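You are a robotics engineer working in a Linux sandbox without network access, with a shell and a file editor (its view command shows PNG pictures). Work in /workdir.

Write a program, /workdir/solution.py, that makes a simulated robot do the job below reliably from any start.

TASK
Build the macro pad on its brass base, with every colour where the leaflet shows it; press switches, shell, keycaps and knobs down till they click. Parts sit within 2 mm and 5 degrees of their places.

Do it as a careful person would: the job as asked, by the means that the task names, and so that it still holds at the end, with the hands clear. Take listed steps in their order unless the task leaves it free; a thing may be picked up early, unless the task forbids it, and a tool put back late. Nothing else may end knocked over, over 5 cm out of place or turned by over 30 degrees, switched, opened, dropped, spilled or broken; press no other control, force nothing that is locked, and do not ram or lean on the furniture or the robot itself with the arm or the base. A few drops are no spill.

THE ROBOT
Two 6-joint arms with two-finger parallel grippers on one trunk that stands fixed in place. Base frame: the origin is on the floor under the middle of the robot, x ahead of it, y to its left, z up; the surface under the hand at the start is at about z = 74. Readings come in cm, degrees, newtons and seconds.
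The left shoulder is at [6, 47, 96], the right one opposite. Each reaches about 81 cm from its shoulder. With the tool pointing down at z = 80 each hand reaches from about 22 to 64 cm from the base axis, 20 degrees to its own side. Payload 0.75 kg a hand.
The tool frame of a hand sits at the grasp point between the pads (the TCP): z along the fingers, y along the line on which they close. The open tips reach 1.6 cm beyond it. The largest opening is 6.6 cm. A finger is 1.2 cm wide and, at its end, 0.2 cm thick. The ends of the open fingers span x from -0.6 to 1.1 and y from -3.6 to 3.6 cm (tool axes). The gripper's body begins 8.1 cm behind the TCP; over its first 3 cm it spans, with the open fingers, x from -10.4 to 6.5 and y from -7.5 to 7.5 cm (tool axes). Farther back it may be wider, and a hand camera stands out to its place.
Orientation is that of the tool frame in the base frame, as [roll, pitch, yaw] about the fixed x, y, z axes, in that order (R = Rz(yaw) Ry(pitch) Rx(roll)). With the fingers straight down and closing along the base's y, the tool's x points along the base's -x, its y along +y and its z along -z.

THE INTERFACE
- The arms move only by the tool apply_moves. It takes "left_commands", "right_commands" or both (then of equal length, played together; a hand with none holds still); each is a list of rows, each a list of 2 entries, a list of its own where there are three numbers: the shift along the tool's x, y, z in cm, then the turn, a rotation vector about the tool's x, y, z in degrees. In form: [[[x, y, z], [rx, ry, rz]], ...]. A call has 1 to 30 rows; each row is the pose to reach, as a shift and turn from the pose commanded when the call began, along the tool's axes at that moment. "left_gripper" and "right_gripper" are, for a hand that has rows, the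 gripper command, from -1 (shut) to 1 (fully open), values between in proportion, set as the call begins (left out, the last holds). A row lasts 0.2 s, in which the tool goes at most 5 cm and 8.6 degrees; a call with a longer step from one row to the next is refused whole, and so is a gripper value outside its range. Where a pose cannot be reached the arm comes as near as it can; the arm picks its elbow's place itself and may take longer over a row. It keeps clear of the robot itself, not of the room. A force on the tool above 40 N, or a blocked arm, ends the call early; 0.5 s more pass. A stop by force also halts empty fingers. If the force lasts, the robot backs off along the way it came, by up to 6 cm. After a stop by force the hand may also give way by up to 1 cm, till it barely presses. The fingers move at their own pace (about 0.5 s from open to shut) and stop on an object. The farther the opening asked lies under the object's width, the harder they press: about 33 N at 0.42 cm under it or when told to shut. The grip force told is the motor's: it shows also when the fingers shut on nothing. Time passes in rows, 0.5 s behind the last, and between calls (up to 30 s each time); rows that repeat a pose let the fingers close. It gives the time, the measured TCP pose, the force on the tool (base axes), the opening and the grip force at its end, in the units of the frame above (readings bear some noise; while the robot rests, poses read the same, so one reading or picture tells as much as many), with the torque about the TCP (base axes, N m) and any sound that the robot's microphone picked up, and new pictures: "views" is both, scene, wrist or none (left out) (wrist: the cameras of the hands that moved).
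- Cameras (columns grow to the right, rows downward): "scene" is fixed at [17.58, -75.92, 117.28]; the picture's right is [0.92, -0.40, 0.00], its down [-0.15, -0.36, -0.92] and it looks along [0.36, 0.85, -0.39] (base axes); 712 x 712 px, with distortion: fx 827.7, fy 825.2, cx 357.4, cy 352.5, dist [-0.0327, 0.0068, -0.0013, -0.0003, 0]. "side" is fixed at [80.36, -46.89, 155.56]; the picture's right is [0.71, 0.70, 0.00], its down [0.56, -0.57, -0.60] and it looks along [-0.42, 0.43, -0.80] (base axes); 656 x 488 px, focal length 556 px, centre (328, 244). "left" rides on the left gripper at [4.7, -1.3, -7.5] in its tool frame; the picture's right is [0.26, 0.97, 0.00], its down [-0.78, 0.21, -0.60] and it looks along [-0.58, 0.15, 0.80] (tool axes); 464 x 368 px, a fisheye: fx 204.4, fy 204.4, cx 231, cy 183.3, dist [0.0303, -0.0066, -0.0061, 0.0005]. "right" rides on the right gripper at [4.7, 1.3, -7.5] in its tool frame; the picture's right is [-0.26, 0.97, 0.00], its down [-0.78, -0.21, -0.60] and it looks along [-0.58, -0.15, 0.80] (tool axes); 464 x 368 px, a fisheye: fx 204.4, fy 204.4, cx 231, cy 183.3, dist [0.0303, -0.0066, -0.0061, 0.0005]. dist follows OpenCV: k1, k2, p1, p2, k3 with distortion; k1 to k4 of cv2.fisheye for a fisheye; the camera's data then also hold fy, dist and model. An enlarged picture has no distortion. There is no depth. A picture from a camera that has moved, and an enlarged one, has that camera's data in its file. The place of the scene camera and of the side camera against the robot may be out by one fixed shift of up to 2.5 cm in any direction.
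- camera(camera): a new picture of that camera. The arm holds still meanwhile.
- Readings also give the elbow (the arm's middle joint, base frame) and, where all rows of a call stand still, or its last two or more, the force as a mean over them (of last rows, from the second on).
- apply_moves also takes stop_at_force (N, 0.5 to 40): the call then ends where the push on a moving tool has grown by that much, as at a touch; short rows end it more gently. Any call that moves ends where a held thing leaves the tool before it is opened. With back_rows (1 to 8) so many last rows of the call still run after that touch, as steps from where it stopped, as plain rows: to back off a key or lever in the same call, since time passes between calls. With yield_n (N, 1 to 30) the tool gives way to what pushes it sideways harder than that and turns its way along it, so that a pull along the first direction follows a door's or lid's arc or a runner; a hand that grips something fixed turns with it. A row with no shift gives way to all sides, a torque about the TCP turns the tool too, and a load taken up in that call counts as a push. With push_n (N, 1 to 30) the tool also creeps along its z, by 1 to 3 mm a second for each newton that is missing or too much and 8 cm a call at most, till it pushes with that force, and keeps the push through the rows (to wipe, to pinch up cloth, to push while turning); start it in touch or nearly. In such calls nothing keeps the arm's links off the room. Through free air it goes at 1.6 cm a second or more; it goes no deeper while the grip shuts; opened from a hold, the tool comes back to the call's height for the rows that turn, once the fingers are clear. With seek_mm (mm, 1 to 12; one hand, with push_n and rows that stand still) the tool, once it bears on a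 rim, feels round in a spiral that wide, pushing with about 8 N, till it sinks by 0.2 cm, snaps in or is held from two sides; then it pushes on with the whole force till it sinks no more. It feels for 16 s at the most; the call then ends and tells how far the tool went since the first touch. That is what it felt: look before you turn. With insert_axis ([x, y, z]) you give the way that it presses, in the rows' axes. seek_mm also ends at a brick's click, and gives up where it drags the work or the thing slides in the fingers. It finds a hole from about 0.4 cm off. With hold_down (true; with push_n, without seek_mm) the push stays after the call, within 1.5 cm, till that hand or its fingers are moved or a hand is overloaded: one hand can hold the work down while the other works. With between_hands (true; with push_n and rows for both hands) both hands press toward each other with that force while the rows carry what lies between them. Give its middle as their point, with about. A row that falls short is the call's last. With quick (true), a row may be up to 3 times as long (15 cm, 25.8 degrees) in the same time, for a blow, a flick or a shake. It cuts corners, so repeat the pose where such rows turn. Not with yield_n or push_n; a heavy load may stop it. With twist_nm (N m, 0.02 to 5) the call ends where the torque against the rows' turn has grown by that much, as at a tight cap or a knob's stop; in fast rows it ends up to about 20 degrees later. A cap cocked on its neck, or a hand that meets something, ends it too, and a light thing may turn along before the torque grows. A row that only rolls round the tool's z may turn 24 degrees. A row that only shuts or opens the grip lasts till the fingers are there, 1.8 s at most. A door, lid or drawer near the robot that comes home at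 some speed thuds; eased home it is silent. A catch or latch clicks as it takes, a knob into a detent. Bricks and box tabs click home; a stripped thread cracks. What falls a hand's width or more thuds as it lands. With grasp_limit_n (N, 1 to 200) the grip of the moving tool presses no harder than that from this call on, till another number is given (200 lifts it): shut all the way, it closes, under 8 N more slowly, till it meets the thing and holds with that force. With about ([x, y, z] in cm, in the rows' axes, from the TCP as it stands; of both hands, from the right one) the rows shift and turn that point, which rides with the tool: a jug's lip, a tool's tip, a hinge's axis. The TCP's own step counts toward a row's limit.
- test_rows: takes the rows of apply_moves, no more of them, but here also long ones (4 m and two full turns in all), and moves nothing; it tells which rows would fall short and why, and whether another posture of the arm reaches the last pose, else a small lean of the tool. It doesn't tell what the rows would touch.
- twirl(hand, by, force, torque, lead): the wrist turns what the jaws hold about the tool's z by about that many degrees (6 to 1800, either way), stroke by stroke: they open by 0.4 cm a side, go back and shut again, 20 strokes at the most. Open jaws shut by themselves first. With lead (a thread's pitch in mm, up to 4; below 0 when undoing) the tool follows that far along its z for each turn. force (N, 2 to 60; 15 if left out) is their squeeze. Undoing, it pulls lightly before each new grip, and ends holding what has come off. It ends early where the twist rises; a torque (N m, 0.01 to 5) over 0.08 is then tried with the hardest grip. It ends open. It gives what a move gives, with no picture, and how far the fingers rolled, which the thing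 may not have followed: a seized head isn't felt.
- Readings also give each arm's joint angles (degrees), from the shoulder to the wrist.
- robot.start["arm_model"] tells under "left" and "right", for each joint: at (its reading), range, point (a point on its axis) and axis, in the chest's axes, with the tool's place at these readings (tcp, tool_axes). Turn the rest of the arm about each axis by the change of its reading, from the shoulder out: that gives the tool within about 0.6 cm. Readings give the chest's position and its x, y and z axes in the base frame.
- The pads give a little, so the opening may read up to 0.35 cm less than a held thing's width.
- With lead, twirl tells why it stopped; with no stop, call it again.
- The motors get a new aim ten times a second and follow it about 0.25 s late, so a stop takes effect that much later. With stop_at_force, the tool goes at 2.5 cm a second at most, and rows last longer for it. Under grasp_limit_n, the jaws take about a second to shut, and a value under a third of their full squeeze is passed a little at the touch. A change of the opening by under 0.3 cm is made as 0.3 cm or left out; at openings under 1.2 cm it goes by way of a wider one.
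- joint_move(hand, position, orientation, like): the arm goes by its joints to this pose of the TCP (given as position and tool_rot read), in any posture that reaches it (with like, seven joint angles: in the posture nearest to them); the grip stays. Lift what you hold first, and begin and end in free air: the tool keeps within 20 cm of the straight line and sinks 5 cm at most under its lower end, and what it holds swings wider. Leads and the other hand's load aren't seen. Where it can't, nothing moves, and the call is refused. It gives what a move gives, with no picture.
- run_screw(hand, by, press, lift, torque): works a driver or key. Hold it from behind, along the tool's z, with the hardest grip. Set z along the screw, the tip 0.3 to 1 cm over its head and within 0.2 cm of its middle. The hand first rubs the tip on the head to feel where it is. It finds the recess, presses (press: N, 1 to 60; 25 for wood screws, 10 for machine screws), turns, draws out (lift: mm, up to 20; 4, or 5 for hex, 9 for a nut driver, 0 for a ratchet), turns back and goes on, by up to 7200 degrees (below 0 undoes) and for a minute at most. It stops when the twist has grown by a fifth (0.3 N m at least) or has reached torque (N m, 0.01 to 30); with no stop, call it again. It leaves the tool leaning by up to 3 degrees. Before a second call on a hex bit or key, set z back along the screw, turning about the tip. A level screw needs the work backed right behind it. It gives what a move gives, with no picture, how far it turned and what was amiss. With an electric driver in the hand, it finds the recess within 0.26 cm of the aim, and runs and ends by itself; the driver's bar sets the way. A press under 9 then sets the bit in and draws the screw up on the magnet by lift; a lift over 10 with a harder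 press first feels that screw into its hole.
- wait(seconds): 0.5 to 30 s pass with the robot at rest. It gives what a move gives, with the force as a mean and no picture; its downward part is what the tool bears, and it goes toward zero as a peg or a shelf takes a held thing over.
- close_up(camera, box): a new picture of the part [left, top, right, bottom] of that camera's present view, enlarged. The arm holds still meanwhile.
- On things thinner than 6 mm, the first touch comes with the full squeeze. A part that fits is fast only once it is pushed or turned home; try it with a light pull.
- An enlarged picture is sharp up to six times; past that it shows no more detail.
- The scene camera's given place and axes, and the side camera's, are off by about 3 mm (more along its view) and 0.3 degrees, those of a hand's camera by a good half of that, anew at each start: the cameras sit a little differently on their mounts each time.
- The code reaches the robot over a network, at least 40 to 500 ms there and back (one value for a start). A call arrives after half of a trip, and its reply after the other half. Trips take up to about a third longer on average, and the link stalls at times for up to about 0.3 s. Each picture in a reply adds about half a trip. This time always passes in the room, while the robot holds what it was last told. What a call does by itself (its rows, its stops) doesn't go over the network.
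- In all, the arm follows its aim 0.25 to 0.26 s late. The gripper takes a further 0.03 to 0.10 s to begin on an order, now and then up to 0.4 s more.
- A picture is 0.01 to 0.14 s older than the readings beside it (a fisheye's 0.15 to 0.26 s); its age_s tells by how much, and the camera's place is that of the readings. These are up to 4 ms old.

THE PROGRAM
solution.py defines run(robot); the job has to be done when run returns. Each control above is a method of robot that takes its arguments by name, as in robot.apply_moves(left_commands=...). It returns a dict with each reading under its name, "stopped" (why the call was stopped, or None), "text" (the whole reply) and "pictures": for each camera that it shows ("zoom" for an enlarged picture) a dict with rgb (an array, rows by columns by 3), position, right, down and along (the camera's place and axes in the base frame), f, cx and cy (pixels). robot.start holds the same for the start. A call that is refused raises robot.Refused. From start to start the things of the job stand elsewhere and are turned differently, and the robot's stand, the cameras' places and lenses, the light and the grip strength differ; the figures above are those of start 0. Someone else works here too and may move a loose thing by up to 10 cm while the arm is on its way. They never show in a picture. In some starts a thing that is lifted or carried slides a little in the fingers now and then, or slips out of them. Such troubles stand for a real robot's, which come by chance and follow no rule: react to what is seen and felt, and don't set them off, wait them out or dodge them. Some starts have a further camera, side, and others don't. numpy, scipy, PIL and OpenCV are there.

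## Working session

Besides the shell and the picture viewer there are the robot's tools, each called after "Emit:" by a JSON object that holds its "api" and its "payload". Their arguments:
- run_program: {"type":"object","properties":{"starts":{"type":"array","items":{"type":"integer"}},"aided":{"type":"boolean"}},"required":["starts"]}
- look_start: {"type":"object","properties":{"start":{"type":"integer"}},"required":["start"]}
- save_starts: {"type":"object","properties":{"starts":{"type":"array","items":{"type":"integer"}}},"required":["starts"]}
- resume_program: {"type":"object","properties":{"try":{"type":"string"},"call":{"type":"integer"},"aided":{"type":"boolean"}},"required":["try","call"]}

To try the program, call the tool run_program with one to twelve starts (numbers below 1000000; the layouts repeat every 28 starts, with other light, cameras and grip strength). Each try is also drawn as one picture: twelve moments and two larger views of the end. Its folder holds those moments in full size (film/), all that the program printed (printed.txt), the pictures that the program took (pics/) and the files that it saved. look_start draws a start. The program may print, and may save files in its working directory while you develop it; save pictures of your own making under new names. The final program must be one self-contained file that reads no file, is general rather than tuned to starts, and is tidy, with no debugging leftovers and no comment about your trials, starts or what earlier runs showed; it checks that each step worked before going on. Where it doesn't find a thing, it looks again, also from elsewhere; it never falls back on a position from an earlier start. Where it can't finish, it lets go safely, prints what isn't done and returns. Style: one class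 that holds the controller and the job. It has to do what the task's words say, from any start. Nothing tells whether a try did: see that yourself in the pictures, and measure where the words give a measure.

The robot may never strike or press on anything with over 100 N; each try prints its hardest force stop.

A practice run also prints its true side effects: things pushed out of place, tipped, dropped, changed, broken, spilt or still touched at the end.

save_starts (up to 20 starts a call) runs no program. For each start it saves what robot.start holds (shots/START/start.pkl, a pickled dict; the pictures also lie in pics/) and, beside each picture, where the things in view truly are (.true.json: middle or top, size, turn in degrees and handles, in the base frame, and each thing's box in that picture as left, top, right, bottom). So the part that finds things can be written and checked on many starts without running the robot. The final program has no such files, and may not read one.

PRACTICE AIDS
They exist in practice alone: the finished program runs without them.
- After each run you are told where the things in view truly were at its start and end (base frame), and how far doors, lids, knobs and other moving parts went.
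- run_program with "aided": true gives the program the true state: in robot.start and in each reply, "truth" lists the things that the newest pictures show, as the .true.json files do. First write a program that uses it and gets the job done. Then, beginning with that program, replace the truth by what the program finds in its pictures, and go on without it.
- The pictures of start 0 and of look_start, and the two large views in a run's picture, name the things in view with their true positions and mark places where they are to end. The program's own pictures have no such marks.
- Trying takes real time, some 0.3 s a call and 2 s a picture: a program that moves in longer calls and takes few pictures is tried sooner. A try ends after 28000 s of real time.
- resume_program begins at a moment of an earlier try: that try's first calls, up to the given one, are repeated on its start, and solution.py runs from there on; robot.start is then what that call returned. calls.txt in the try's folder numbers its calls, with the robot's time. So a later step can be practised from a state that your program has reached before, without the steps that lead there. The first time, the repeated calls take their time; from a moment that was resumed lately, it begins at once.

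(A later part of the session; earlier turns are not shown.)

```bash
cd /workdir && sed -n 1,420p src/40_builder.py
```

```text
# ---------------------------------------------------------------- the job

TABLE = 74.0
TRAVEL = TABLE + 8.5
WORKPLACE = frame((28.4, -2.5, TABLE), (0, 0, -90))         # both hands reach the pad here, pointing down
LOOKOUTS = [(x, y) for x in (30, 43, 55) for y in (-6, 10, 25, 40)]     # of the left hand; the right one mirrors them
TIP = np.array([0.385, 0.0, 1.52])                          # middle of the fingertips in the tool frame
OPEN = 6.6
WRIST = 20.0                                                # how far the wrist lies behind the tool
REACH = 57.3                                                # farthest that a wrist works from its shoulder
TIPPINGS = [(0, 0, 0), (20, 0, 0), (-20, 0, 0), (0, 20, 0), (0, -20, 0)]
LEANS = (-30, -15, 0, 20, 45)                               # as far as the gripper's body stays off the table
UPRIGHT = 45                                                # a part that is tilted by more has tumbled
SURE = 0.47                                                 # the least score of a fit that finds a thing anew
TRIES = 8
AIM = frame((0.035, -0.04, 0))                              # a small part slides away from the shoulder on a rim
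BODY = [(x, y, -6.9) for x in np.linspace(-10.4, 6.5, 7) for y in np.linspace(-7.5, 7.5, 6)]    # of the gripper

# A joint comes to rest this far (degrees) behind its command: the middle and half the width of its friction band.
LAG = np.array([-0.06, -1.15, -0.3, 0.0, 0.0, 0.0])
BAND = np.array([0.11, 1.25, 0.3, 0.15, 0.27, 0.2])
SAG = np.array([0, 0.028, 0, 0, 0, 0])                      # more for each centimetre that the arm stretches out
SHAKE = np.array([0.4, 0, 0, 0.8, 1.0, 0.8])
STIR = np.array([[0.55, 0, 0, 0, 0, 0], [0, 0, 0, 0, 1.2, 0]])
STIFFNESS = np.array([4.3, 4.3, 4.3, 2.1, 2.1, 2.1])        # N m per degree
SHOULDER, ELBOW, BEND, SPIN = 1, 2, 4, 5
PRECISION = np.array([0.015, 0.015, 0.2, 0.7, 0.7, 0.3])    # how nearly a fine step should meet its pose

Trouble = RuntimeError


def grasp(tips, turn, lean=0):
    """Tool pose with the fingertips at a point, the camera's side at a yaw, and the wrist leaning to that side."""
    return frame(tips, (0, 0, turn)) @ frame(turn=(0, lean, 0)) @ DOWN @ frame(-TIP)


def tipped(thing, pose, turn):
    """A pose turned about the thing's middle."""
    middle = frame((0, 0, thing.top / 2))
    return pose @ middle @ frame(turn=turn) @ inv(middle)


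def propped(part, pose, roll, eye):
    """A level pose rolled about its length, and moved toward an eye till the part's lower edge is on the table."""
    ray, height = pose[:3, 3] - eye, TABLE + part.half[1] * abs(np.sin(np.radians(roll)))
    return shifted(pose, ray / ray[2] * max(height - pose[2, 3], 0)) @ frame(turn=(roll, 0, 0))


def relabelled(part, pose):
    """A pose in which a part looks the same, with its x axis uppermost, or along the pad's if it stands upright."""
    spin = np.degrees(np.arctan2(pose[2, 1], pose[2, 0])) if tilt_of(pose) > 10 else yaw_of(WORKPLACE) - yaw_of(pose)
    return pose @ frame(turn=(0, 0, part.period * np.round(spin / part.period) if part.period else spin))


def better(fit_a, fit_b, factor):
    return fit_a.ok and fit_a.score > fit_b.score + 0.02 and (fit_a.evidence > factor * fit_b.evidence or not fit_b.ok)


def stance(thing, grip):
    """The pose that a thing takes in a grip: the fingers turn a small one flat to their faces."""
    slope = np.degrees(np.arcsin((thing.pose @ grip)[2, 1]))
    return tipped(thing, thing.pose, -thing.small * slope * unit(np.cross(grip[:3, 1], thing.pose[2, :3])))


def covers(thing, places, margin=0.0):
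    """Whether places lie within a margin of a thing's outline, seen from above."""
    if thing.pose is None:
        return np.False_
    return (np.abs(apply(inv(levelled(thing.pose, 0)), places)[..., :2]) < np.add(thing.half, margin)).all(-1)


class PadBuilder:
    """Drags the base to where both hands reach it, builds the pad there, and puts pad and trays back.

    One Kalman filter holds the places of all things and the error of each hand's readings. As that error
    changes with posture, the filter also remembers what it was when the working hand last stood over the pad.
    """

    def __init__(self, robot):
        self.robot = robot
        self.left, self.right = self.hands = [self.new_hand(name) for name in ("left", "right")]
        self.things = things_of_the_job()
        self.pad, self.case_tray, self.key_tray, *self.parts = self.things
        self.trays = self.case_tray, self.key_tray
        self.at_pad = SimpleNamespace(hand=None, error=np.zeros(6), looked=None)
        for k, item in enumerate([*self.hands, self.at_pad, *self.things]):
            item.block = slice(6 * k, 6 * k + 6)
        self.doubt = np.kron(np.eye(3 + len(self.things)), doubt_of(0.5, 3))
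        self.mating = None
        self.popped = 0
        self.read(robot.start)

    # ------------------------------------------------------------ readings and frames

    def new_hand(self, name):
        start = self.robot.start
        tool, eye = tool_of(start, name), view_of(start["pictures"][name])
        return SimpleNamespace(name=name, side=1 if name == "left" else -1, chain=chain_of(start, name),
                               command=tool, rest=np.zeros(6), friction=0.7, eye=eye, lens=inv(tool) @ eye.T,
                               mount=inv(tool) @ eye.T, error=np.zeros(6), looked=tool, white=None,
                               adrift=True, berth=1.0, held=None, grip=None, hold=None)

    def read(self, reply):
        for hand in self.hands:
            hand.tool = tool_of(reply, hand.name)
            joints = np.array(reply[hand.name + "_joint angles"])[JOINTS]
            exact = backward(hand.chain, hand.tool, joints)
            hand.joints = joints if exact is None else exact
            hand.opening = reply[hand.name + "_gripper_width"]
        self.listen(" ".join(line for line in reply["text"].splitlines() if line.startswith("heard")))

    def listen(self, sounds):
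        """Notes the click of the part that is being fitted, and counts parts that popped loose and owe another."""
        for sound in re.findall("snap|click|pop", sounds):
            if sound == "pop":
                self.popped += 1
            elif self.mating and self.mating.button and not self.mating.clicked:
                self.mating.clicked = True
            else:
                self.popped = max(self.popped - 1, 0)

    def call(self, control, **arguments):
        try:
            reply = getattr(self.robot, control)(**arguments)
        except self.robot.Refused as refusal:
            raise Trouble(f"{control} was refused: {refusal}") from refusal
        if "left_position" in reply:
            self.read(reply)
        return reply

    def other(self, hand):
        return self.right if hand is self.left else self.left

    def hand_for(self, thing):
        return thing.hand or (self.right if thing.small or thing is self.key_tray else self.left)

    @staticmethod
    def bearing(hand, p):
        out = p - hand.chain.points[SHOULDER]
        return frame(turn=(0, 0, np.degrees(np.arctan2(out[1], out[0]))))

    def corrected(self, hand, T, sign=1):
        """Where the tool truly is when it reads T; with sign -1, what it reads when it truly is at T."""
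        out = frame(turn=apply(self.bearing(hand, T[:3, 3]), sign * hand.error[3:])) @ T
        out[:3, 3] = T[:3, 3] + sign * hand.error[:3]
        return out

    def where(self, hand):
        return self.corrected(hand, hand.tool)

    def posture(self, hand, goal):
        """Joint angles that put the tool truly at a pose, or None if it is out of reach."""
        goal = self.corrected(hand, goal, -1)
        waist = yaw_of(self.bearing(hand, goal[:3, 3]))
        spin = wrap(waist + 180 - yaw_of(goal))
        joints = backward(hand.chain, goal, np.array([-hand.side * waist, 30, 80, 0, 70, -hand.side * spin]))
        low, high = hand.chain.limits.T
        return joints if joints is not None and (low + 2 < joints).all() and (joints < high - 2).all() else None

    def reaches(self, hand, goal):
        """Whether a hand can work at a pose, with room left for corrections."""
        if apart(apply(goal, (0, 0, -WRIST)), hand.chain.points[SHOULDER]) > REACH:
            return False
        joints = self.posture(hand, goal)
        return joints is not None and abs(joints[SPIN]) < 165 and joints[BEND] > 15 and self.keeps_clear(hand, goal)

    def keeps_clear(self, hand, goal):
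        """Whether the arm stays off the robot's own body at a pose, and a little nearer."""
        if min(goal[0, 3], apply(goal, (0, 0, -WRIST))[0]) > 26 + hand.berth:
            return True
        nearer = -hand.berth * unit(np.array([*goal[:2, 3], 0]))
        rows = rows_for(hand.command, [shifted(self.corrected(hand, goal, -1), nearer)])
        return "no clear posture" not in self.call("test_rows", **{hand.name + "_commands": rows})["text"]

    # ------------------------------------------------------------ moving

    def send(self, hand, aims, opening=None, rest=2, **options):
        """Leads the commanded pose through a list of joint angles, and lets the arm come to rest."""
        path, last = [], hand.command
        for aim in aims:
            T = forward(hand.chain, np.clip(aim, *(hand.chain.limits + (0.3, -0.3)).T))[0]
            n = steps_for(last, T, 4.8, 8.3)
            path += [between(last, T, i / n) for i in range(1, n)] + [T]
            last = T
        path += [last] * rest
        if opening is not None:
            options[hand.name + "_gripper"] = float(np.clip(2 * opening / OPEN - 1, -1, 1))
        while path:
            options[hand.name + "_commands"] = rows_for(hand.command, path[:30])
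            reply = self.call("apply_moves", **options)
            hand.command, path = path[:30][-1], path[30:]
            if reply["stopped"] or "out of reach" in reply["text"]:
                hand.command, hand.adrift = hand.tool, True
                hand.berth += 0.7 * (not reply["stopped"])
                raise Trouble(reply["stopped"] or f"the {hand.name} hand fell short")

    def slack(self, hand):
        """How far each joint's command leads it, from the middle of its friction band."""
        aim = backward(hand.chain, hand.command, hand.joints)
        return np.zeros(6) if aim is None else aim - hand.joints - LAG

    def follow(self, hand, path, **options):
        """Runs through joint angles, commanding each joint ahead by its friction and its sag."""
        def sag(joints):
            return SAG * (apart(forward(hand.chain, joints)[0][:3, 3], hand.chain.points[SHOULDER]) - 33)

        way, aims = (self.slack(hand) + sag(hand.joints)) / BAND, []
        for last, joints in zip([hand.joints] + path, path):
            way = np.clip(way + (joints - last) / 0.05, -1, 1)
            aims.append(joints + LAG + way * BAND - sag(joints))
        self.send(hand, aims, **options)

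    def line(self, hand, goal, step=2.0, **options):
        """Moves the tool straight to a pose, `step` cm at a time."""
        start, goal = hand.tool, self.corrected(hand, goal, -1)
        n, path = steps_for(start, goal, step, 3 * step), [hand.joints]
        for i in range(n):
            path.append(backward(hand.chain, between(start, goal, (i + 1) / n), path[-1]))
            if path[-1] is None:
                raise Trouble("a place is out of reach")
        self.follow(hand, path[1:], **options)

    def lowest(self, hand, tool):
        """The least height at which the tool may pass a place. A part is carried low, so that it can't fall far."""
        if not hand.held:
            return TRAVEL
        points = apply(tool, np.vstack([apply(hand.grip, hand.held.form.edges[::7, :3]), BODY, TIP]))
        tops = [covers(thing, points, 2.5) * (thing.pose[2, 3] + thing.top)
                for thing in (self.pad, *self.trays, *self.lying()) if thing.pose is not None]
        return tool[2, 3] + 1.2 + (np.max(tops, 0).clip(TABLE + 1.2) - points[:, 2]).max()

    def swing(self, hand, goal, **options):
        """Moves the tool to a pose by its joints, starting and ending gently and not dipping on the way."""
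        end = self.posture(hand, goal)
        if end is None:
            raise Trouble("a place is out of reach")
        n = int(np.ceil(np.max(np.abs(end - hand.joints) / (2.5, 2.5, 4, 5, 5, 5)))) + 1
        shares = (1 - np.cos(np.pi * np.arange(n + 1) / n)) / 2
        path = [hand.joints + share * (end - hand.joints) for share in shares]
        poses = np.array([forward(hand.chain, joints)[0] for joints in path])
        places = poses[:, :3, 3]
        if hand.held:
            least = [places[0, 2], *(self.lowest(hand, T) - hand.error[2] for T in poses[1:-1]), places[-1, 2]]
            places[1:-1, 2] = (least - 0.5 * np.linalg.norm(places[1:-1, None, :2] - places[:, :2], axis=2)).max(1)
        else:
            places[:, 2] = np.maximum(places[:, 2], np.interp(shares, (0, 1), places[[0, -1], 2]))
        exact = [backward(hand.chain, T, joints) for T, joints in zip(poses, path)]
        self.follow(hand, [rough if joints is None else joints for joints, rough in zip(exact, path)][1:], **options)

    def rise(self, hand, by, step=0.7):
        """Goes straight up, or up and toward the shoulder where the arm is too stretched for that."""
        goal = shifted(self.where(hand), (0, 0, by))
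        if self.posture(hand, goal) is None:
            goal = shifted(goal, apply(self.bearing(hand, goal[:3, 3]), (-0.4 * by, 0, 0)))
        self.line(hand, goal, step)

    def lift(self, hand):
        """Rises clear of everything round the tool."""
        for more in (0, 0.5, 1):
            short = self.lowest(hand, self.where(hand)) - self.where(hand)[2, 3]
            if short > 0.45:
                self.rise(hand, short + more, 1.5)

    def travel(self, hand, goal, **options):
        """Goes to a pose over the top of everything."""
        self.lift(hand)
        extra = max(self.lowest(hand, goal) - goal[2, 3], 0)
        self.swing(hand, shifted(goal, (0, 0, extra)), **options)
        if extra > 0.6:
            self.line(hand, goal, 1.5)

    def jump(self, hand, goal):
        """Goes to a pose in free air by the robot's own joint move, which also sets the commanded pose anew."""
        joints = self.posture(hand, goal)
        joints = hand.joints if joints is None else joints
        goal = forward(hand.chain, joints + LAG)[0]
        angles = Rotation.from_matrix(goal[:3, :3]).as_euler("xyz", degrees=True)
        self.call("joint_move", hand=hand.name, position=goal[:3, 3].tolist(), orientation=angles.tolist(),
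                  like=np.insert(joints, 2, 0).tolist())
        hand.command, hand.adrift = goal, False

    @staticmethod
    def parking(hand):
        return grasp((31, 33 * hand.side, TABLE + 17), 90 * hand.side)

    def park(self, hand):
        if np.linalg.norm(gap(hand.tool, self.parking(hand))[:3]) > 4:
            self.travel(hand, self.parking(hand))

    def fingers(self, hand, opening, **options):
        self.send(hand, [], opening=opening, rest=4, **options)

    def creep(self, hand, miss, shake=1.0):
        """Moves the tips one small step, never upward.

        The sticky elbow stays if it can, and a fading shake frees the wrist. Each step also tells how far
        the command must lead the shoulder to overcome its friction.
        """
        tool, rates = forward(hand.chain, hand.joints)
        rates[:3] += np.radians(np.cross(rates[3:].T, tool[:3, :3] @ TIP)).T
        miss, rates = miss / PRECISION, rates / PRECISION[:, None]
        step = step_without(ELBOW, rates, miss)
        if np.abs(miss - rates @ step).max() > 2:
            step = np.linalg.lstsq(rates, miss, rcond=None)[0]
        if step[SHOULDER] < -0.1:
            step = step_without(SHOULDER, rates, miss)
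        slack = np.where(SHAKE * shake > 0, hand.rest, self.slack(hand))
        if step[SHOULDER] > 0.05:
            slack[SHOULDER] = max(slack[SHOULDER], hand.friction - 0.15)
        else:
            step[SHOULDER], slack[SHOULDER] = 0, min(slack[SHOULDER], hand.friction - 0.4)
        before, aim = hand.joints, hand.joints + LAG + slack + step
        self.send(hand, [aim + SHAKE * shake * share for share in (1, -0.7, 0.4, 0)], rest=1)
        slack = self.slack(hand)
        hand.rest += 0.3 * (shake == 1) * np.clip(slack - hand.rest, -0.35, 0.35)
        if hand.joints[SHOULDER] - before[SHOULDER] > 0.2:
            hand.friction += 0.15 * np.clip(slack[SHOULDER] - hand.friction, -0.3, 0.3)

    def miss(self, hand, goal):
        """Shift and turn that would take the fingertips to where they are with the tool at a pose."""
        return gap(self.where(hand) @ frame(TIP), goal @ frame(TIP))

    def lower(self, hand, goal, height=0.0, within=0.05, shake=1.0, step=0.3):
        """Lets the tool down to a height over a pose, or till it bears on something. Gives the height reached."""
        stalls = trims = 0
        for _ in range(25):
            miss = self.miss(hand, goal)
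            above = -miss[2] - height
            trims += above < 0.08
            if stalls >= 2 or trims > 4 or (above < 0.08 and np.hypot(*miss[:2]) < within):
                break
            drop = np.clip(above, 0, max(step, above / 2 * (shake == 1))) * (above > 0.08)
            z = hand.tool[2, 3]
            self.creep(hand, np.r_[0.9 * miss[:2], -drop, 0.7 * miss[3:]], shake)
            stalls = (stalls + 1) * (drop > 0 and z - hand.tool[2, 3] < 0.25 * drop)
        return -self.miss(hand, goal)[2]

    def align(self, hand, goal, height, within, sag):
        """Lowers the tool, and comes down anew whenever it ends up aside, or lower than it may sag."""
        for attempt in range(5):
            if attempt:
                self.rise(hand, 1.2)
            over = self.lower(hand, goal, height, within) - height
            if over > 0.3 or (over > -sag and np.hypot(*self.miss(hand, goal)[:2]) < within + 0.04):
                break
        return over

    def stir(self, hand, size):
        """Leads the tool round in small circles while it bears on something, so that a part finds its hole."""
        aim = hand.joints + LAG + self.slack(hand)
        angles = np.linspace(0, 6 * np.pi, 25)[1:-1]
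        circles = size * np.sin(angles / 6) ** 0.5 * (np.cos(angles), np.sin(angles))
        self.send(hand, [*(aim + circles.T @ STIR), aim])

    def bear(self, hand, force):
        """Pushes straight down from where the tool is: each joint is led ahead by its share of the load."""
        give = -np.degrees(forward(hand.chain, hand.joints)[1][2]) / 100 * force / STIFFNESS
        slack = self.slack(hand)
        lead = give + BAND * np.sign(give) * (np.abs(give) > 0.05)
        self.send(hand, [hand.joints + LAG + slack + (lead - slack) * share for share in (1 / 3, 2 / 3, 1)])

    def relax(self, hand):
        """Leads every joint to where it stands, so that the tool presses on nothing."""
        self.send(hand, [hand.joints + LAG])

    # ------------------------------------------------------------ measuring

    def picture(self, hand, box=None):
        """A view from a hand's camera, whole or enlarged, set at the camera's true place."""
        if box is None:
            view = view_of(self.call("camera", camera=hand.name)["pictures"][hand.name])
        else:
            view = view_of(self.call("close_up", camera=hand.name, box=[float(b) for b in box])["pictures"]["zoom"])
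        view.reading = view.T @ inv(hand.lens)
        view.T = self.corrected(hand, view.reading) @ hand.mount
        return view

    def in_the_way(self, hand, thing=None):
        """What may hide a thing, with a margin: the hand's fingers, what they hold, and large parts that lie about."""
        tool = self.where(hand)
        others = [(grown(finger_shape(max(hand.opening - 0.1, 0)), 0.03), tool)]
        if hand.held:
            others.append((grown(hand.held.form, 0.25 if not hand.held.small else 0.1), tool @ hand.grip))
        if thing is not None and not thing.rest:
            others += [(grown(part.form, 0.5), part.pose) for part in self.lying() if not part.small]
        return others

    def lying(self):
        """The parts that lie loose in known places."""
        return [part for part in self.parts if part.known and all(part is not hand.held for hand in self.hands)]

    def close_ups(self, hand, form, pose, others, margin, most=3):
        """Enlarged views that together show what the camera can see of a shape."""
        eye = hand.eye
        eye.T = self.where(hand) @ hand.mount
        pixels = seen_edges(eye, form, pose, others, 1.0).pixels
        if len(pixels) < 8:
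            return []
        spare = margin * eye.f[0] / np.linalg.norm(pose[:3, 3] - eye.T[:3, 3])
        along = pixels[:, np.argmax(np.ptp(pixels, axis=0))]
        count = int(min(most, np.ceil(np.ptp(along) / 130)))
        share = np.minimum((along - along.min()) / np.ptp(along) * count, count - 1).astype(int)
        size, views = np.array(eye.rgb.shape[1::-1]), []
        for k in np.unique(share):
            low, high = pixels[share == k].min(0), pixels[share == k].max(0)
            half = np.clip((high - low).max() / 2 + spare, 39, 110)
            middle = np.clip((low + high) / 2, half, size - half)
            views.append(self.picture(hand, np.r_[middle - half, middle + half]))
        return views

    def match(self, hand, thing, views, guesses, doubt, others):
        """The best fit of a thing to views from some guesses; `ok` tells whether its shape and colour are there."""
        fits = [fit(views, thing.form, guess, doubt, others, seed) for seed, guess in enumerate(guesses)]
        if max(f.score for f in fits) < thing.good + (0.1 if thing.small else 0.2):
            fits += [fit(views, thing.form, guesses[0], doubt, others, seed) for seed in (21, 22)]
        found = max(fits, key=lambda f: f.evidence)
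        found.ok = found.score > thing.good
        if found.ok and thing.small:
            colours = [each.colour for each in self.things if each.kind == thing.kind]
            found.ok = colour_seen(views, thing, found.pose, hand.white, others, colours) == thing.colour
```

```bash
cd /workdir && sed -n 420,800p src/40_builder.py
```

```text
            found.ok = colour_seen(views, thing, found.pose, hand.white, others, colours) == thing.colour
        if not thing.period:
            found.pose = found.pose @ frame(turn=(0, 0, -yaw_of(inv(guesses[0]) @ found.pose)))
        return found

    def suppose(self, thing, pose, shift, turn):
        """Forgets what was known of a thing's place, for a new guess that may be off by about these amounts."""
        thing.pose = pose
        self.doubt[thing.block] = self.doubt[:, thing.block] = 0
        self.doubt[thing.block, thing.block] = doubt_of(shift, turn)

    def loosen(self, thing, shift, turn):
        """Allows for a thing having slid by about these amounts."""
        self.doubt[thing.block, thing.block] += doubt_of((shift, shift, 0), (0, 0, turn))

    def expect(self, hand, thing):
        """How all errors bear on where a hand's camera sees a thing, and the covariance of that."""
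        way = gap(hand.looked, hand.tool)
        way = np.linalg.norm(way[:3]) + np.linalg.norm(way[3:5]) + abs(way[5]) / 10
        self.doubt[hand.block, hand.block] += doubt_of(0.018, 0.08) * way
        hand.looked, p = hand.tool, self.where(hand)[:3, 3]
        effect = np.zeros((6, len(self.doubt)))
        effect[:, thing.block] = np.eye(6)
        effect[:, hand.block] = -lever(inv(thing.pose) @ frame(p))
        effect[:, hand.block][:, 3:] = effect[:, hand.block][:, 3:] @ self.bearing(hand, p)[:3, :3]
        glimpse = hand.held is not None and not hand.held.small
        noise = doubt_of(0.25, 1) if thing in self.trays else doubt_of(0.08, 0.6) if glimpse else doubt_of(0.02, 0.15)
        return effect, effect @ self.doubt @ effect.T + noise

    def learn(self, hand, thing, found):
        """Shares what a fit has shown between the hand's error and the places of the things."""
        effect, doubt = self.expect(hand, thing)
        gain = self.doubt @ effect.T @ np.linalg.inv(doubt)
        change = gain @ change_of(inv(thing.pose) @ found.pose)
        self.doubt -= gain @ (doubt - found.doubt) @ gain.T
        for each in *self.hands, self.at_pad:
            each.error += change[each.block]
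        for each in self.things:
            if each.pose is not None:
                each.pose = each.pose @ frame(*change[each.block].reshape(2, 3))

    def copy_error(self, source, target):
        """Hands on an estimate of a hand's error with all that is known about it."""
        target.error, target.looked = source.error.copy(), source.looked
        self.doubt[target.block] = self.doubt[source.block]
        self.doubt[:, target.block] = self.doubt[:, source.block]

    def measure(self, hand, thing, wary=True):
        """Looks closely at a thing where it should be. Tells whether it is there.

        A wary look also allows for a surprise: the thing shifted or tipped, or one key mistaken for the next.
        """
        (effect, doubt), others = self.expect(hand, thing), self.in_the_way(hand, thing)
        margin = 0.4 + 0.5 * wary + 2.5 * np.sqrt(doubt[:2, :2].max())
        views = self.close_ups(hand, thing.form, thing.pose, others, margin)
        found = self.match(hand, thing, views, [thing.pose], doubt, others)
        if wary and thing.small:
            guesses = [tipped(thing, found.pose, turn) for turn in TIPPINGS]
            wide = self.match(hand, thing, views, guesses, doubt_of(0.25, (4, 4, 2)), others)
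            if better(wide, found, 1.04):
                found = wide
                self.suppose(thing, found.pose, 5, 30)
        elif wary:
            loose, surprise = thing.rest > 0, np.zeros_like(self.doubt)
            surprise[hand.block, hand.block] = doubt_of(0.15, 0.8)
            surprise[thing.block, thing.block] = doubt_of((0.5, 0.5, 0.2 * loose), (3 * loose, 0.7 * loose, 2))
            steps = (0,) if thing in self.trays else (0, -PITCH, PITCH)
            guesses = [pose @ frame((x, 0, 0)) for pose in (found.pose, thing.pose) for x in steps]
            wide = self.match(hand, thing, views, guesses, doubt + effect @ surprise @ effect.T, others)
            if better(wide, found, 1.15):
                found = wide
                self.doubt += surprise
        if found.ok:
            self.learn(hand, thing, found)
        return found.ok

    def insist(self, hand, thing, wary=True):
        thing.known = self.measure(hand, thing, wary)
        if not thing.known:
            raise Trouble(f"the {thing.name} isn't where it was")

    def retrace(self, hand, part):
        """Seeks a small part a little aside of its place, as the readings are far out when the tool leans."""
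        others = self.in_the_way(hand)
        views = self.close_ups(hand, part.form, part.pose, others, 3)
        guesses = [shifted(part.pose, by) for by in level_grid(0, 2.5, 0.6).reshape(-1, 3)]
        rough = self.match(hand, part, views, guesses, doubt_of(0.25, 3), others)
        if rough.ok:
            lean = tilt_of(hand.tool @ DOWN)
            self.doubt[hand.block, hand.block] += doubt_of((lean / 20, lean / 20, lean / 60), lean / 15)
            self.loosen(part, 0.5, 3)
            self.learn(hand, part, rough)

    def measure_grip(self, hand):
        """Finds how the held part sits in the fingers, between which it may have slid or swung."""
        tool, part = self.where(hand), hand.held
        others = self.in_the_way(hand)[:1]
        views = self.close_ups(hand, part.form, tool @ hand.grip, others, 0.7, 2)
        for view in views:
            view.T = tool @ hand.mount
        found = self.match(hand, part, views, [tool @ hand.grip], doubt_of((0.15, 0.1, 0.2), (1.3, 2, 1.3)), others)
        if found.score < part.good + 0.08:
            swung = [tool @ frame(TIP, (0, by, 0)) @ frame(-TIP) @ hand.grip for by in (0, -12, 12, -24, 24)]
            wide = self.match(hand, part, views, swung, doubt_of((0.4, 0.1, 0.4), (2, 6, 2)), others)
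            found = wide if wide.score > found.score + 0.04 else found
        if not found.ok:
            raise Trouble(f"the {part.name} doesn't sit in the fingers as it should")
        hand.grip = inv(tool) @ found.pose

    def find_fingers(self, hand):
        """Learns how the camera sits on the hand from the outline of the fingers."""
        self.fingers(hand, 3.0)
        view = self.picture(hand, (140, 90, 324, 274))
        found = fit([view], finger_shape(hand.opening), view.T @ inv(hand.mount), doubt_of(0.2, 0.2))
        if found.score > 0.35:
            hand.mount = inv(found.pose) @ view.T

    # ------------------------------------------------------------ finding

    def look_out(self, hand, middle, distance=32):
        """A whole view with a point of the table in the part that the fingers leave free, if the arm gets there."""
        for lean in (10, 20, 30, 40):
            goal = self.bearing(hand, middle) @ grasp((0, 0, 0), 180, lean)
            goal[:3, 3] = middle - goal[:3, :3] @ (hand.mount[:3, 3] + (-distance / 8, 0, distance))
            joints = self.posture(hand, goal)
            if joints is not None and joints[ELBOW] > 25 and self.keeps_clear(hand, goal):
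                self.park(self.other(hand))
                self.travel(hand, goal, opening=None if hand.held else OPEN)
                view = self.picture(hand)
                hand.white = table_tone(view, middle, self.in_the_way(hand))
                return view
        return None

    def footing(self, thing, p):
        """How high above the table a thing would lie at a place."""
        if thing.rest and covers(self.pad, p):
            return thing.seat
        on_tray = any(tray.pose is None or covers(tray, p) for tray in self.trays)
        return thing.rest if on_tray else min(thing.rest, 0.2)

    def confirm(self, hand, thing, guess):
        """Checks a sighting in enlarged views, every way round that the thing may lie, and notes its place."""
        def suppose(pose):
            stands = not thing.rest
            tilt = 0.05 if stands else 1 if thing.small else 3
            self.suppose(thing, levelled(pose, guess[2, 3]), (5, 5, 0.02 if stands else 0.5), (tilt, tilt, 10))

        ray = guess[:3, 3] - (self.where(hand) @ hand.mount)[:3, 3]
        guess = shifted(guess, ray / ray[2] * (TABLE + self.footing(thing, guess[:3, 3]) - guess[2, 3]))
        suppose(guess)
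        prior, others = self.expect(hand, thing)[1], self.in_the_way(hand, thing)
        views = self.close_ups(hand, thing.form, guess, others, 1.5)
        turns = {self.case_tray.kind: (0, 90), "board": (0, 180), "plate": (0, 180), "shell": (0, 180)}
        fits = []
        for turn in turns.get(thing.kind, (0,)):
            pose = guess @ frame(turn=(0, 0, turn))
            if thing is self.pad or 0 < thing.period < 360:
                period = min(thing.period, 180)
                pose = pose @ frame(turn=(0, 0, period * np.round(wrap(yaw_of(WORKPLACE) - yaw_of(pose)) / period)))
            elif not thing.period:
                pose = frame(pose[:3, 3], (0, 0, yaw_of(self.key_tray.pose if self.key_tray.known else WORKPLACE)))
            ray = apply(inv(pose), hand.eye.T[:3, 3])
            aside = 1.0 if thing in self.trays else 0.3
            doubt = doubt_of((aside, aside, 0.05), (*np.sqrt(prior.diagonal()[3:5]), 6 if thing.small else 2))
            doubt[:3, :3] += np.outer(ray, ray) / ray[2] ** 2 * prior[2, 2]
            fits.append(self.match(hand, thing, views, [pose], doubt, others))
            if thing.rest and not thing.small and covers(self.pad, apply(pose, thing.form.edges[:, :3]), 0.5).any():
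                doubt[3, 3] = 7 ** 2
                fits += [self.match(hand, thing, views, [propped(thing, pose, roll, hand.eye.T[:3, 3])], doubt, others)
                         for roll in (-34, -18, 18, 34)]
        found = max(fits, key=lambda f: f.score)
        found.ok &= found.score > SURE
        if found.ok:
            suppose(found.pose)
            if tilt_of(found.pose) > 10:
                self.suppose(thing, found.pose, 5, 30)
            self.learn(hand, thing, found)
        return found.ok

    def look_around(self, hand, near):
        """Gives views, each with its middle: one round a point, and then one from each lookout, the nearest first."""
        lookouts = sorted([(x, hand.side * y) for x, y in LOOKOUTS], key=lambda p: apart(p, near))
        for middle in [np.array([*p[:2], TABLE]) for p in [near] + lookouts]:
            view = self.look_out(hand, middle)
            if view is not None:
                yield view, middle

    def search(self, hand, things, near):
        """Looks for things that lie the right way up."""
        if all(thing.known for thing in things):
            return
        for view, middle in self.look_around(hand, near):
            seen = [(score, thing, inv(view.T) @ pose) for thing in things if not thing.known
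                    for score, pose in sightings(view, thing, middle, hand.white, self.in_the_way(hand))]
            for _, thing, pose in sorted(seen, key=lambda sighting: (sighting[1] in self.trays, -sighting[0])):
                pose, last = self.corrected(hand, view.reading) @ hand.mount @ pose, thing.pose
                if not thing.known and not (thing.rest and self.lying_at(pose, thing.small)):
                    thing.known = self.confirm(hand, thing, pose)
                    thing.pose = thing.pose if thing.known else last
            if all(thing.known for thing in things):
                return

    def lying_at(self, pose, small):
        """The small or large parts that are held to lie at a place."""
        return [part for part in self.lying() if part.small == small and apart(part.pose[:3, 3], pose[:3, 3]) < 1.2]

    def room(self, points, thing):
        """About how far points keep off the table, and off all known things but one."""
        around = [each for each in (self.pad, *self.trays, *self.lying()) if each.known and each is not thing]
        gaps = [clearance(each.form, apply(inv(each.pose), points)) for each in around]
        return min([points[:, 2].min() - TABLE] + gaps)

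    def examine(self, hand, part, sighting):
        """Tries a small part on all its sides against a sighting. Notes its place, unless that is some other part's."""
        eye, others = (self.where(hand) @ hand.mount)[:3, 3], self.in_the_way(hand)
        ray = apply(sighting, (0, 0, part.face)) - eye
        middles = [eye + ray / ray[2] * (TABLE + height - eye[2]) for height in np.arange(5.5, 0.5, -0.2)]
        middle = next((p for p in middles if self.room(p - [(0, 0, 0.6)], part) < 0), middles[-1])
        views = self.close_ups(hand, part.form, frame(middle - (0, 0, part.top / 2)), others, 1.2)
        guess = relabelled(part, fit_anyhow(views, part, middle, ray, others).pose)
        found = self.match(hand, part, views, [guess], doubt_of(0.2, 3), others)
        crown = apply(found.pose, [(0, 0, part.top / 2)]) + (0, 0, 0.6)
        if not found.ok or found.score < SURE or not shown(hand.eye, crown, [(self.pad.form, self.pad.pose)])[1].all():
            return
        fitted = [(each, self.pad.pose @ each.place) for each in self.things if each.small and each not in self.parts]
        for rival, pose in fitted + [(each, each.pose) for each in self.lying() if each.small]:
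            if apart(pose[:3, 3], middle) < 1.8:
                centre = middle - ray / ray[2] * (middle[2] - pose[2, 3] - rival.top / 2)
                guess = frame((*centre[:2], pose[2, 3]), turn_of(pose))
                other = self.match(hand, rival, views, [guess], doubt_of(0.3, 3), others)
                if other.ok and other.score > SURE and 1.5 * other.evidence > found.evidence:
                    return
        for mistaken in self.lying_at(found.pose, True):
            mistaken.known = False
        self.suppose(part, found.pose, 5, 30)
        self.learn(hand, part, found)
        part.known = True

    def track_down(self, hand, part, near):
        """Looks for a small part however it lies, going close to each spot of its colour."""
        visited = []
        for view, middle in self.look_around(hand, near):
            for _, pose in sightings(view, part, middle, hand.white, self.in_the_way(hand)):
                spot = np.array([*pose[:2, 3], TABLE])
                close = all(apart(spot, p) > 1.5 for p in visited) and self.look_out(hand, spot, 18)
                if close:
                    visited.append(spot)
                    for _, sighting in sightings(close, part, spot, hand.white, self.in_the_way(hand), 2, 2.5):
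                        self.examine(hand, part, sighting)
                        if part.known:
                            return

    def find(self, hand, thing):
        """Makes sure that a thing's place is known."""
        near = (50, 20 * hand.side * (thing is not self.pad)) if thing.pose is None else thing.pose[:3, 3]
        if thing is self.pad and not thing.known:
            self.at_pad.hand = None
        for seeker in hand, self.other(hand):
            if not thing.known and not (seeker.held and seeker is not hand):
                if thing.small:
                    self.track_down(seeker, thing, near)
                else:
                    self.search(seeker, [thing], near)
        if not thing.known:
            raise Trouble(f"the {thing.name} is nowhere to be seen")

    # ------------------------------------------------------------ gripping

    def holds(self, hand, thing):
        """The ways to hold a thing, each as a cost, the tool's pose in the thing's frame and the width gripped."""
        turn, hy = 90 + 90 * hand.side, thing.half[1]
        if thing is self.pad:
            return [(0.04 * along + lean / 250, grasp((-hand.side * along, 0, thing.tips), turn, lean), 2 * hy)
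                    for along in (0, 2, 4, 7) for lean in (0, 10, 18, 26)]
        if thing in self.trays:
            rim = [(0.02 * abs(x), grasp((x, 0.15 - hy, thing.tips), turn), 0.3) for x in range(-8, 9)]
            rails = [(0.1 + 0.002 * abs(y), grasp((x, y, thing.tips), -90), 0.6) for x in (-5, 5) for y in range(-9, 5)]
            return rim + rails * (thing is self.case_tray)
        if thing.small:
            return [(0.3 * higher + abs(wrap(spin)) / 600, grasp((0, 0, thing.tips + higher), spin), 2 * hy)
                    for spin in range(0, 360, thing.period or 30) for higher in (0, 0.2, 0.35)
                    if tilt_of(thing.pose) < UPRIGHT]
        across = [(0.01 * abs(along) + 0.3 * higher, (along, 0, thing.tips + higher), 2 * hy)
                  for along in (0, -1.5, 1.5, -3, 3) for higher in (0, 0.15, 0.35)
                  if thing.tips + higher < thing.face - 0.2]
        ribs = [(0.35, tips, width) for tips, width in RIBS[thing.kind]]
        return [(cost + flip / 9000, grasp(tips, turn + flip), width)
                for cost, tips, width in across + ribs for flip in (0, 180)]

    @staticmethod
    def rescues(part):
        """Holds from above on a small part however it lies, the cheaper the nearer they let it be turned to upright."""
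        holds = []
        for spin in range(0, 360, part.period or 30):
            middle = frame((0, 0, part.top / 2), (0, 0, spin))
            up = (part.pose @ middle)[2]
            tilt = np.degrees(np.arctan2(-up[0], up[2]))
            for lean in LEANS:
                left = min(abs(wrap(tilt + end - lean)) for end in LEANS)
                holds += [(max(left, 25) / 200 + abs(lean) / 1000 + 0.3 * higher,
                           middle @ frame(turn=(0, -tilt, 0)) @ grasp((0, 0, higher - 0.3), 0, lean), 2 * part.half[1])
                          for higher in (0, 0.2)]
        return holds

    def choose_hold(self, hand, thing, holds, goal=None):
        """The hold that leaves the hand most clear of other things, within reach here and at a goal, or None.

        Holds like one that has failed on this thing come last.
        """
        sunk = thing.small * min(self.room(apply(thing.pose, thing.form.edges[::5, :3]), thing), 0)
        ranked = []
        for cost, grip, width in holds:
            opening, closing = min(width + (1.2 if width > 1 else 2.2), OPEN), (thing.pose @ grip)[:3, 1]
            cost += sum(0.45 for size, way in thing.snags if size == width and abs(way @ closing) > 0.9)
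            tips = [TIP + (x * (0.5 + 0.35 * up), side * y, -up) for x in (-1, 0, 1) for side in (-1, 1)
                    for up in (0, 0.8, 1.6, 2.4)
                    for y in np.linspace(width / 2 + 0.1, opening / 2 + 0.2 + 0.45 * up, 4)]
            if abs(closing[2]) < 0.6:
                points = apply(stance(thing, grip) @ grip, tips + BODY) - (0, 0, sunk)
                clear = min(self.room(points, thing), 0.25 if width > 1 else 1.0)
                cost += abs(closing[2]) - clear
                ranked.append(SimpleNamespace(cost=cost, grip=grip, width=width, opening=opening))
        for hold in sorted(ranked, key=lambda hold: hold.cost):
            poses = [stance(thing, hold.grip)] + ([] if thing.small else [goal])
            if all(self.reaches(hand, pose @ hold.grip) for pose in poses):
                return hold
        return None

    def seize(self, hand, thing, hold):
        """Brings the fingers round a thing, looking at it twice on the way down, and shuts them."""
        def goal(height=0.0):
            return shifted(stance(thing, hold.grip) @ hold.grip, (0, 0, height))

        if hold is None:
            raise Trouble(f"the {thing.name} is out of reach")
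        if hand.held:
            raise Trouble(f"the {hand.name} hand isn't free")
        clear, tray = max(thing.top - thing.tips, 0), thing in self.trays
        self.park(self.other(hand))
        self.travel(hand, goal(clear + 2.5 + 6 * tray), opening=hold.opening)
        self.loosen(thing, 0.2, 0.5)
        if not self.measure(hand, thing):
            if thing.small:
                self.retrace(hand, thing)
                self.line(hand, goal(clear + 2.5), 0.6)
            self.insist(hand, thing)
        if tray or apart(self.where(hand)[:3, 3], goal()[:3, 3]) > 0.5:
            self.line(hand, goal(clear + 2), 0.6)
        self.lower(hand, goal(), clear + 0.6, 0.2)
        if not tray:
            self.insist(hand, thing, wary=tilt_of(thing.pose) > UPRIGHT)
        thing.snags.append((hold.width, goal()[:3, 1]))
        if self.align(hand, goal(), 0, 0.08, 0.15) > 0.4:
            raise Trouble(f"the fingers don't get round the {thing.name}")
        self.fingers(hand, 0, grasp_limit_n=thing.squeeze)
        if not max(hold.width - 0.4, 0.1) < hand.opening < hold.width + 0.15:
            thing.known = False
            raise Trouble(f"the grip on the {thing.name} missed")
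        thing.snags.clear()
        spin = thing.small * np.degrees(np.arctan2(hold.grip[0, 1], -hold.grip[1, 1]))
        hand.held, hand.hold = thing, hold
        hand.grip = inv(self.where(hand)) @ stance(thing, hold.grip) @ frame(turn=(0, 0, spin))
        if any(covers(tray, thing.pose[:3, 3]) for tray in self.trays):
            thing.source = hand.tool @ hand.grip

    def let_go(self, hand):
        """Opens the fingers round what they hold, and lifts them clear."""
        self.relax(hand)
        thing, hand.held = hand.held, None
        pose = self.where(hand) @ hand.grip
        if thing.rest:
            self.suppose(thing, pose, 0.2, 2)
        else:
            self.suppose(thing, levelled(pose, TABLE), (0.3, 0.3, 0.02), (0.05, 0.05, 1.5))
        self.fingers(hand, min(hand.hold.opening, hand.hold.width + 0.9))
        self.rise(hand, 3)

    def drag(self, hand, thing, stops):
        """Slides the pad or a tray through level poses, with all that lies on it, and looks at it there."""
        self.seize(hand, thing, self.choose_hold(hand, thing, self.holds(hand, thing), stops[-1]))
        thing.home = thing.pose if thing.home is None else thing.home
```

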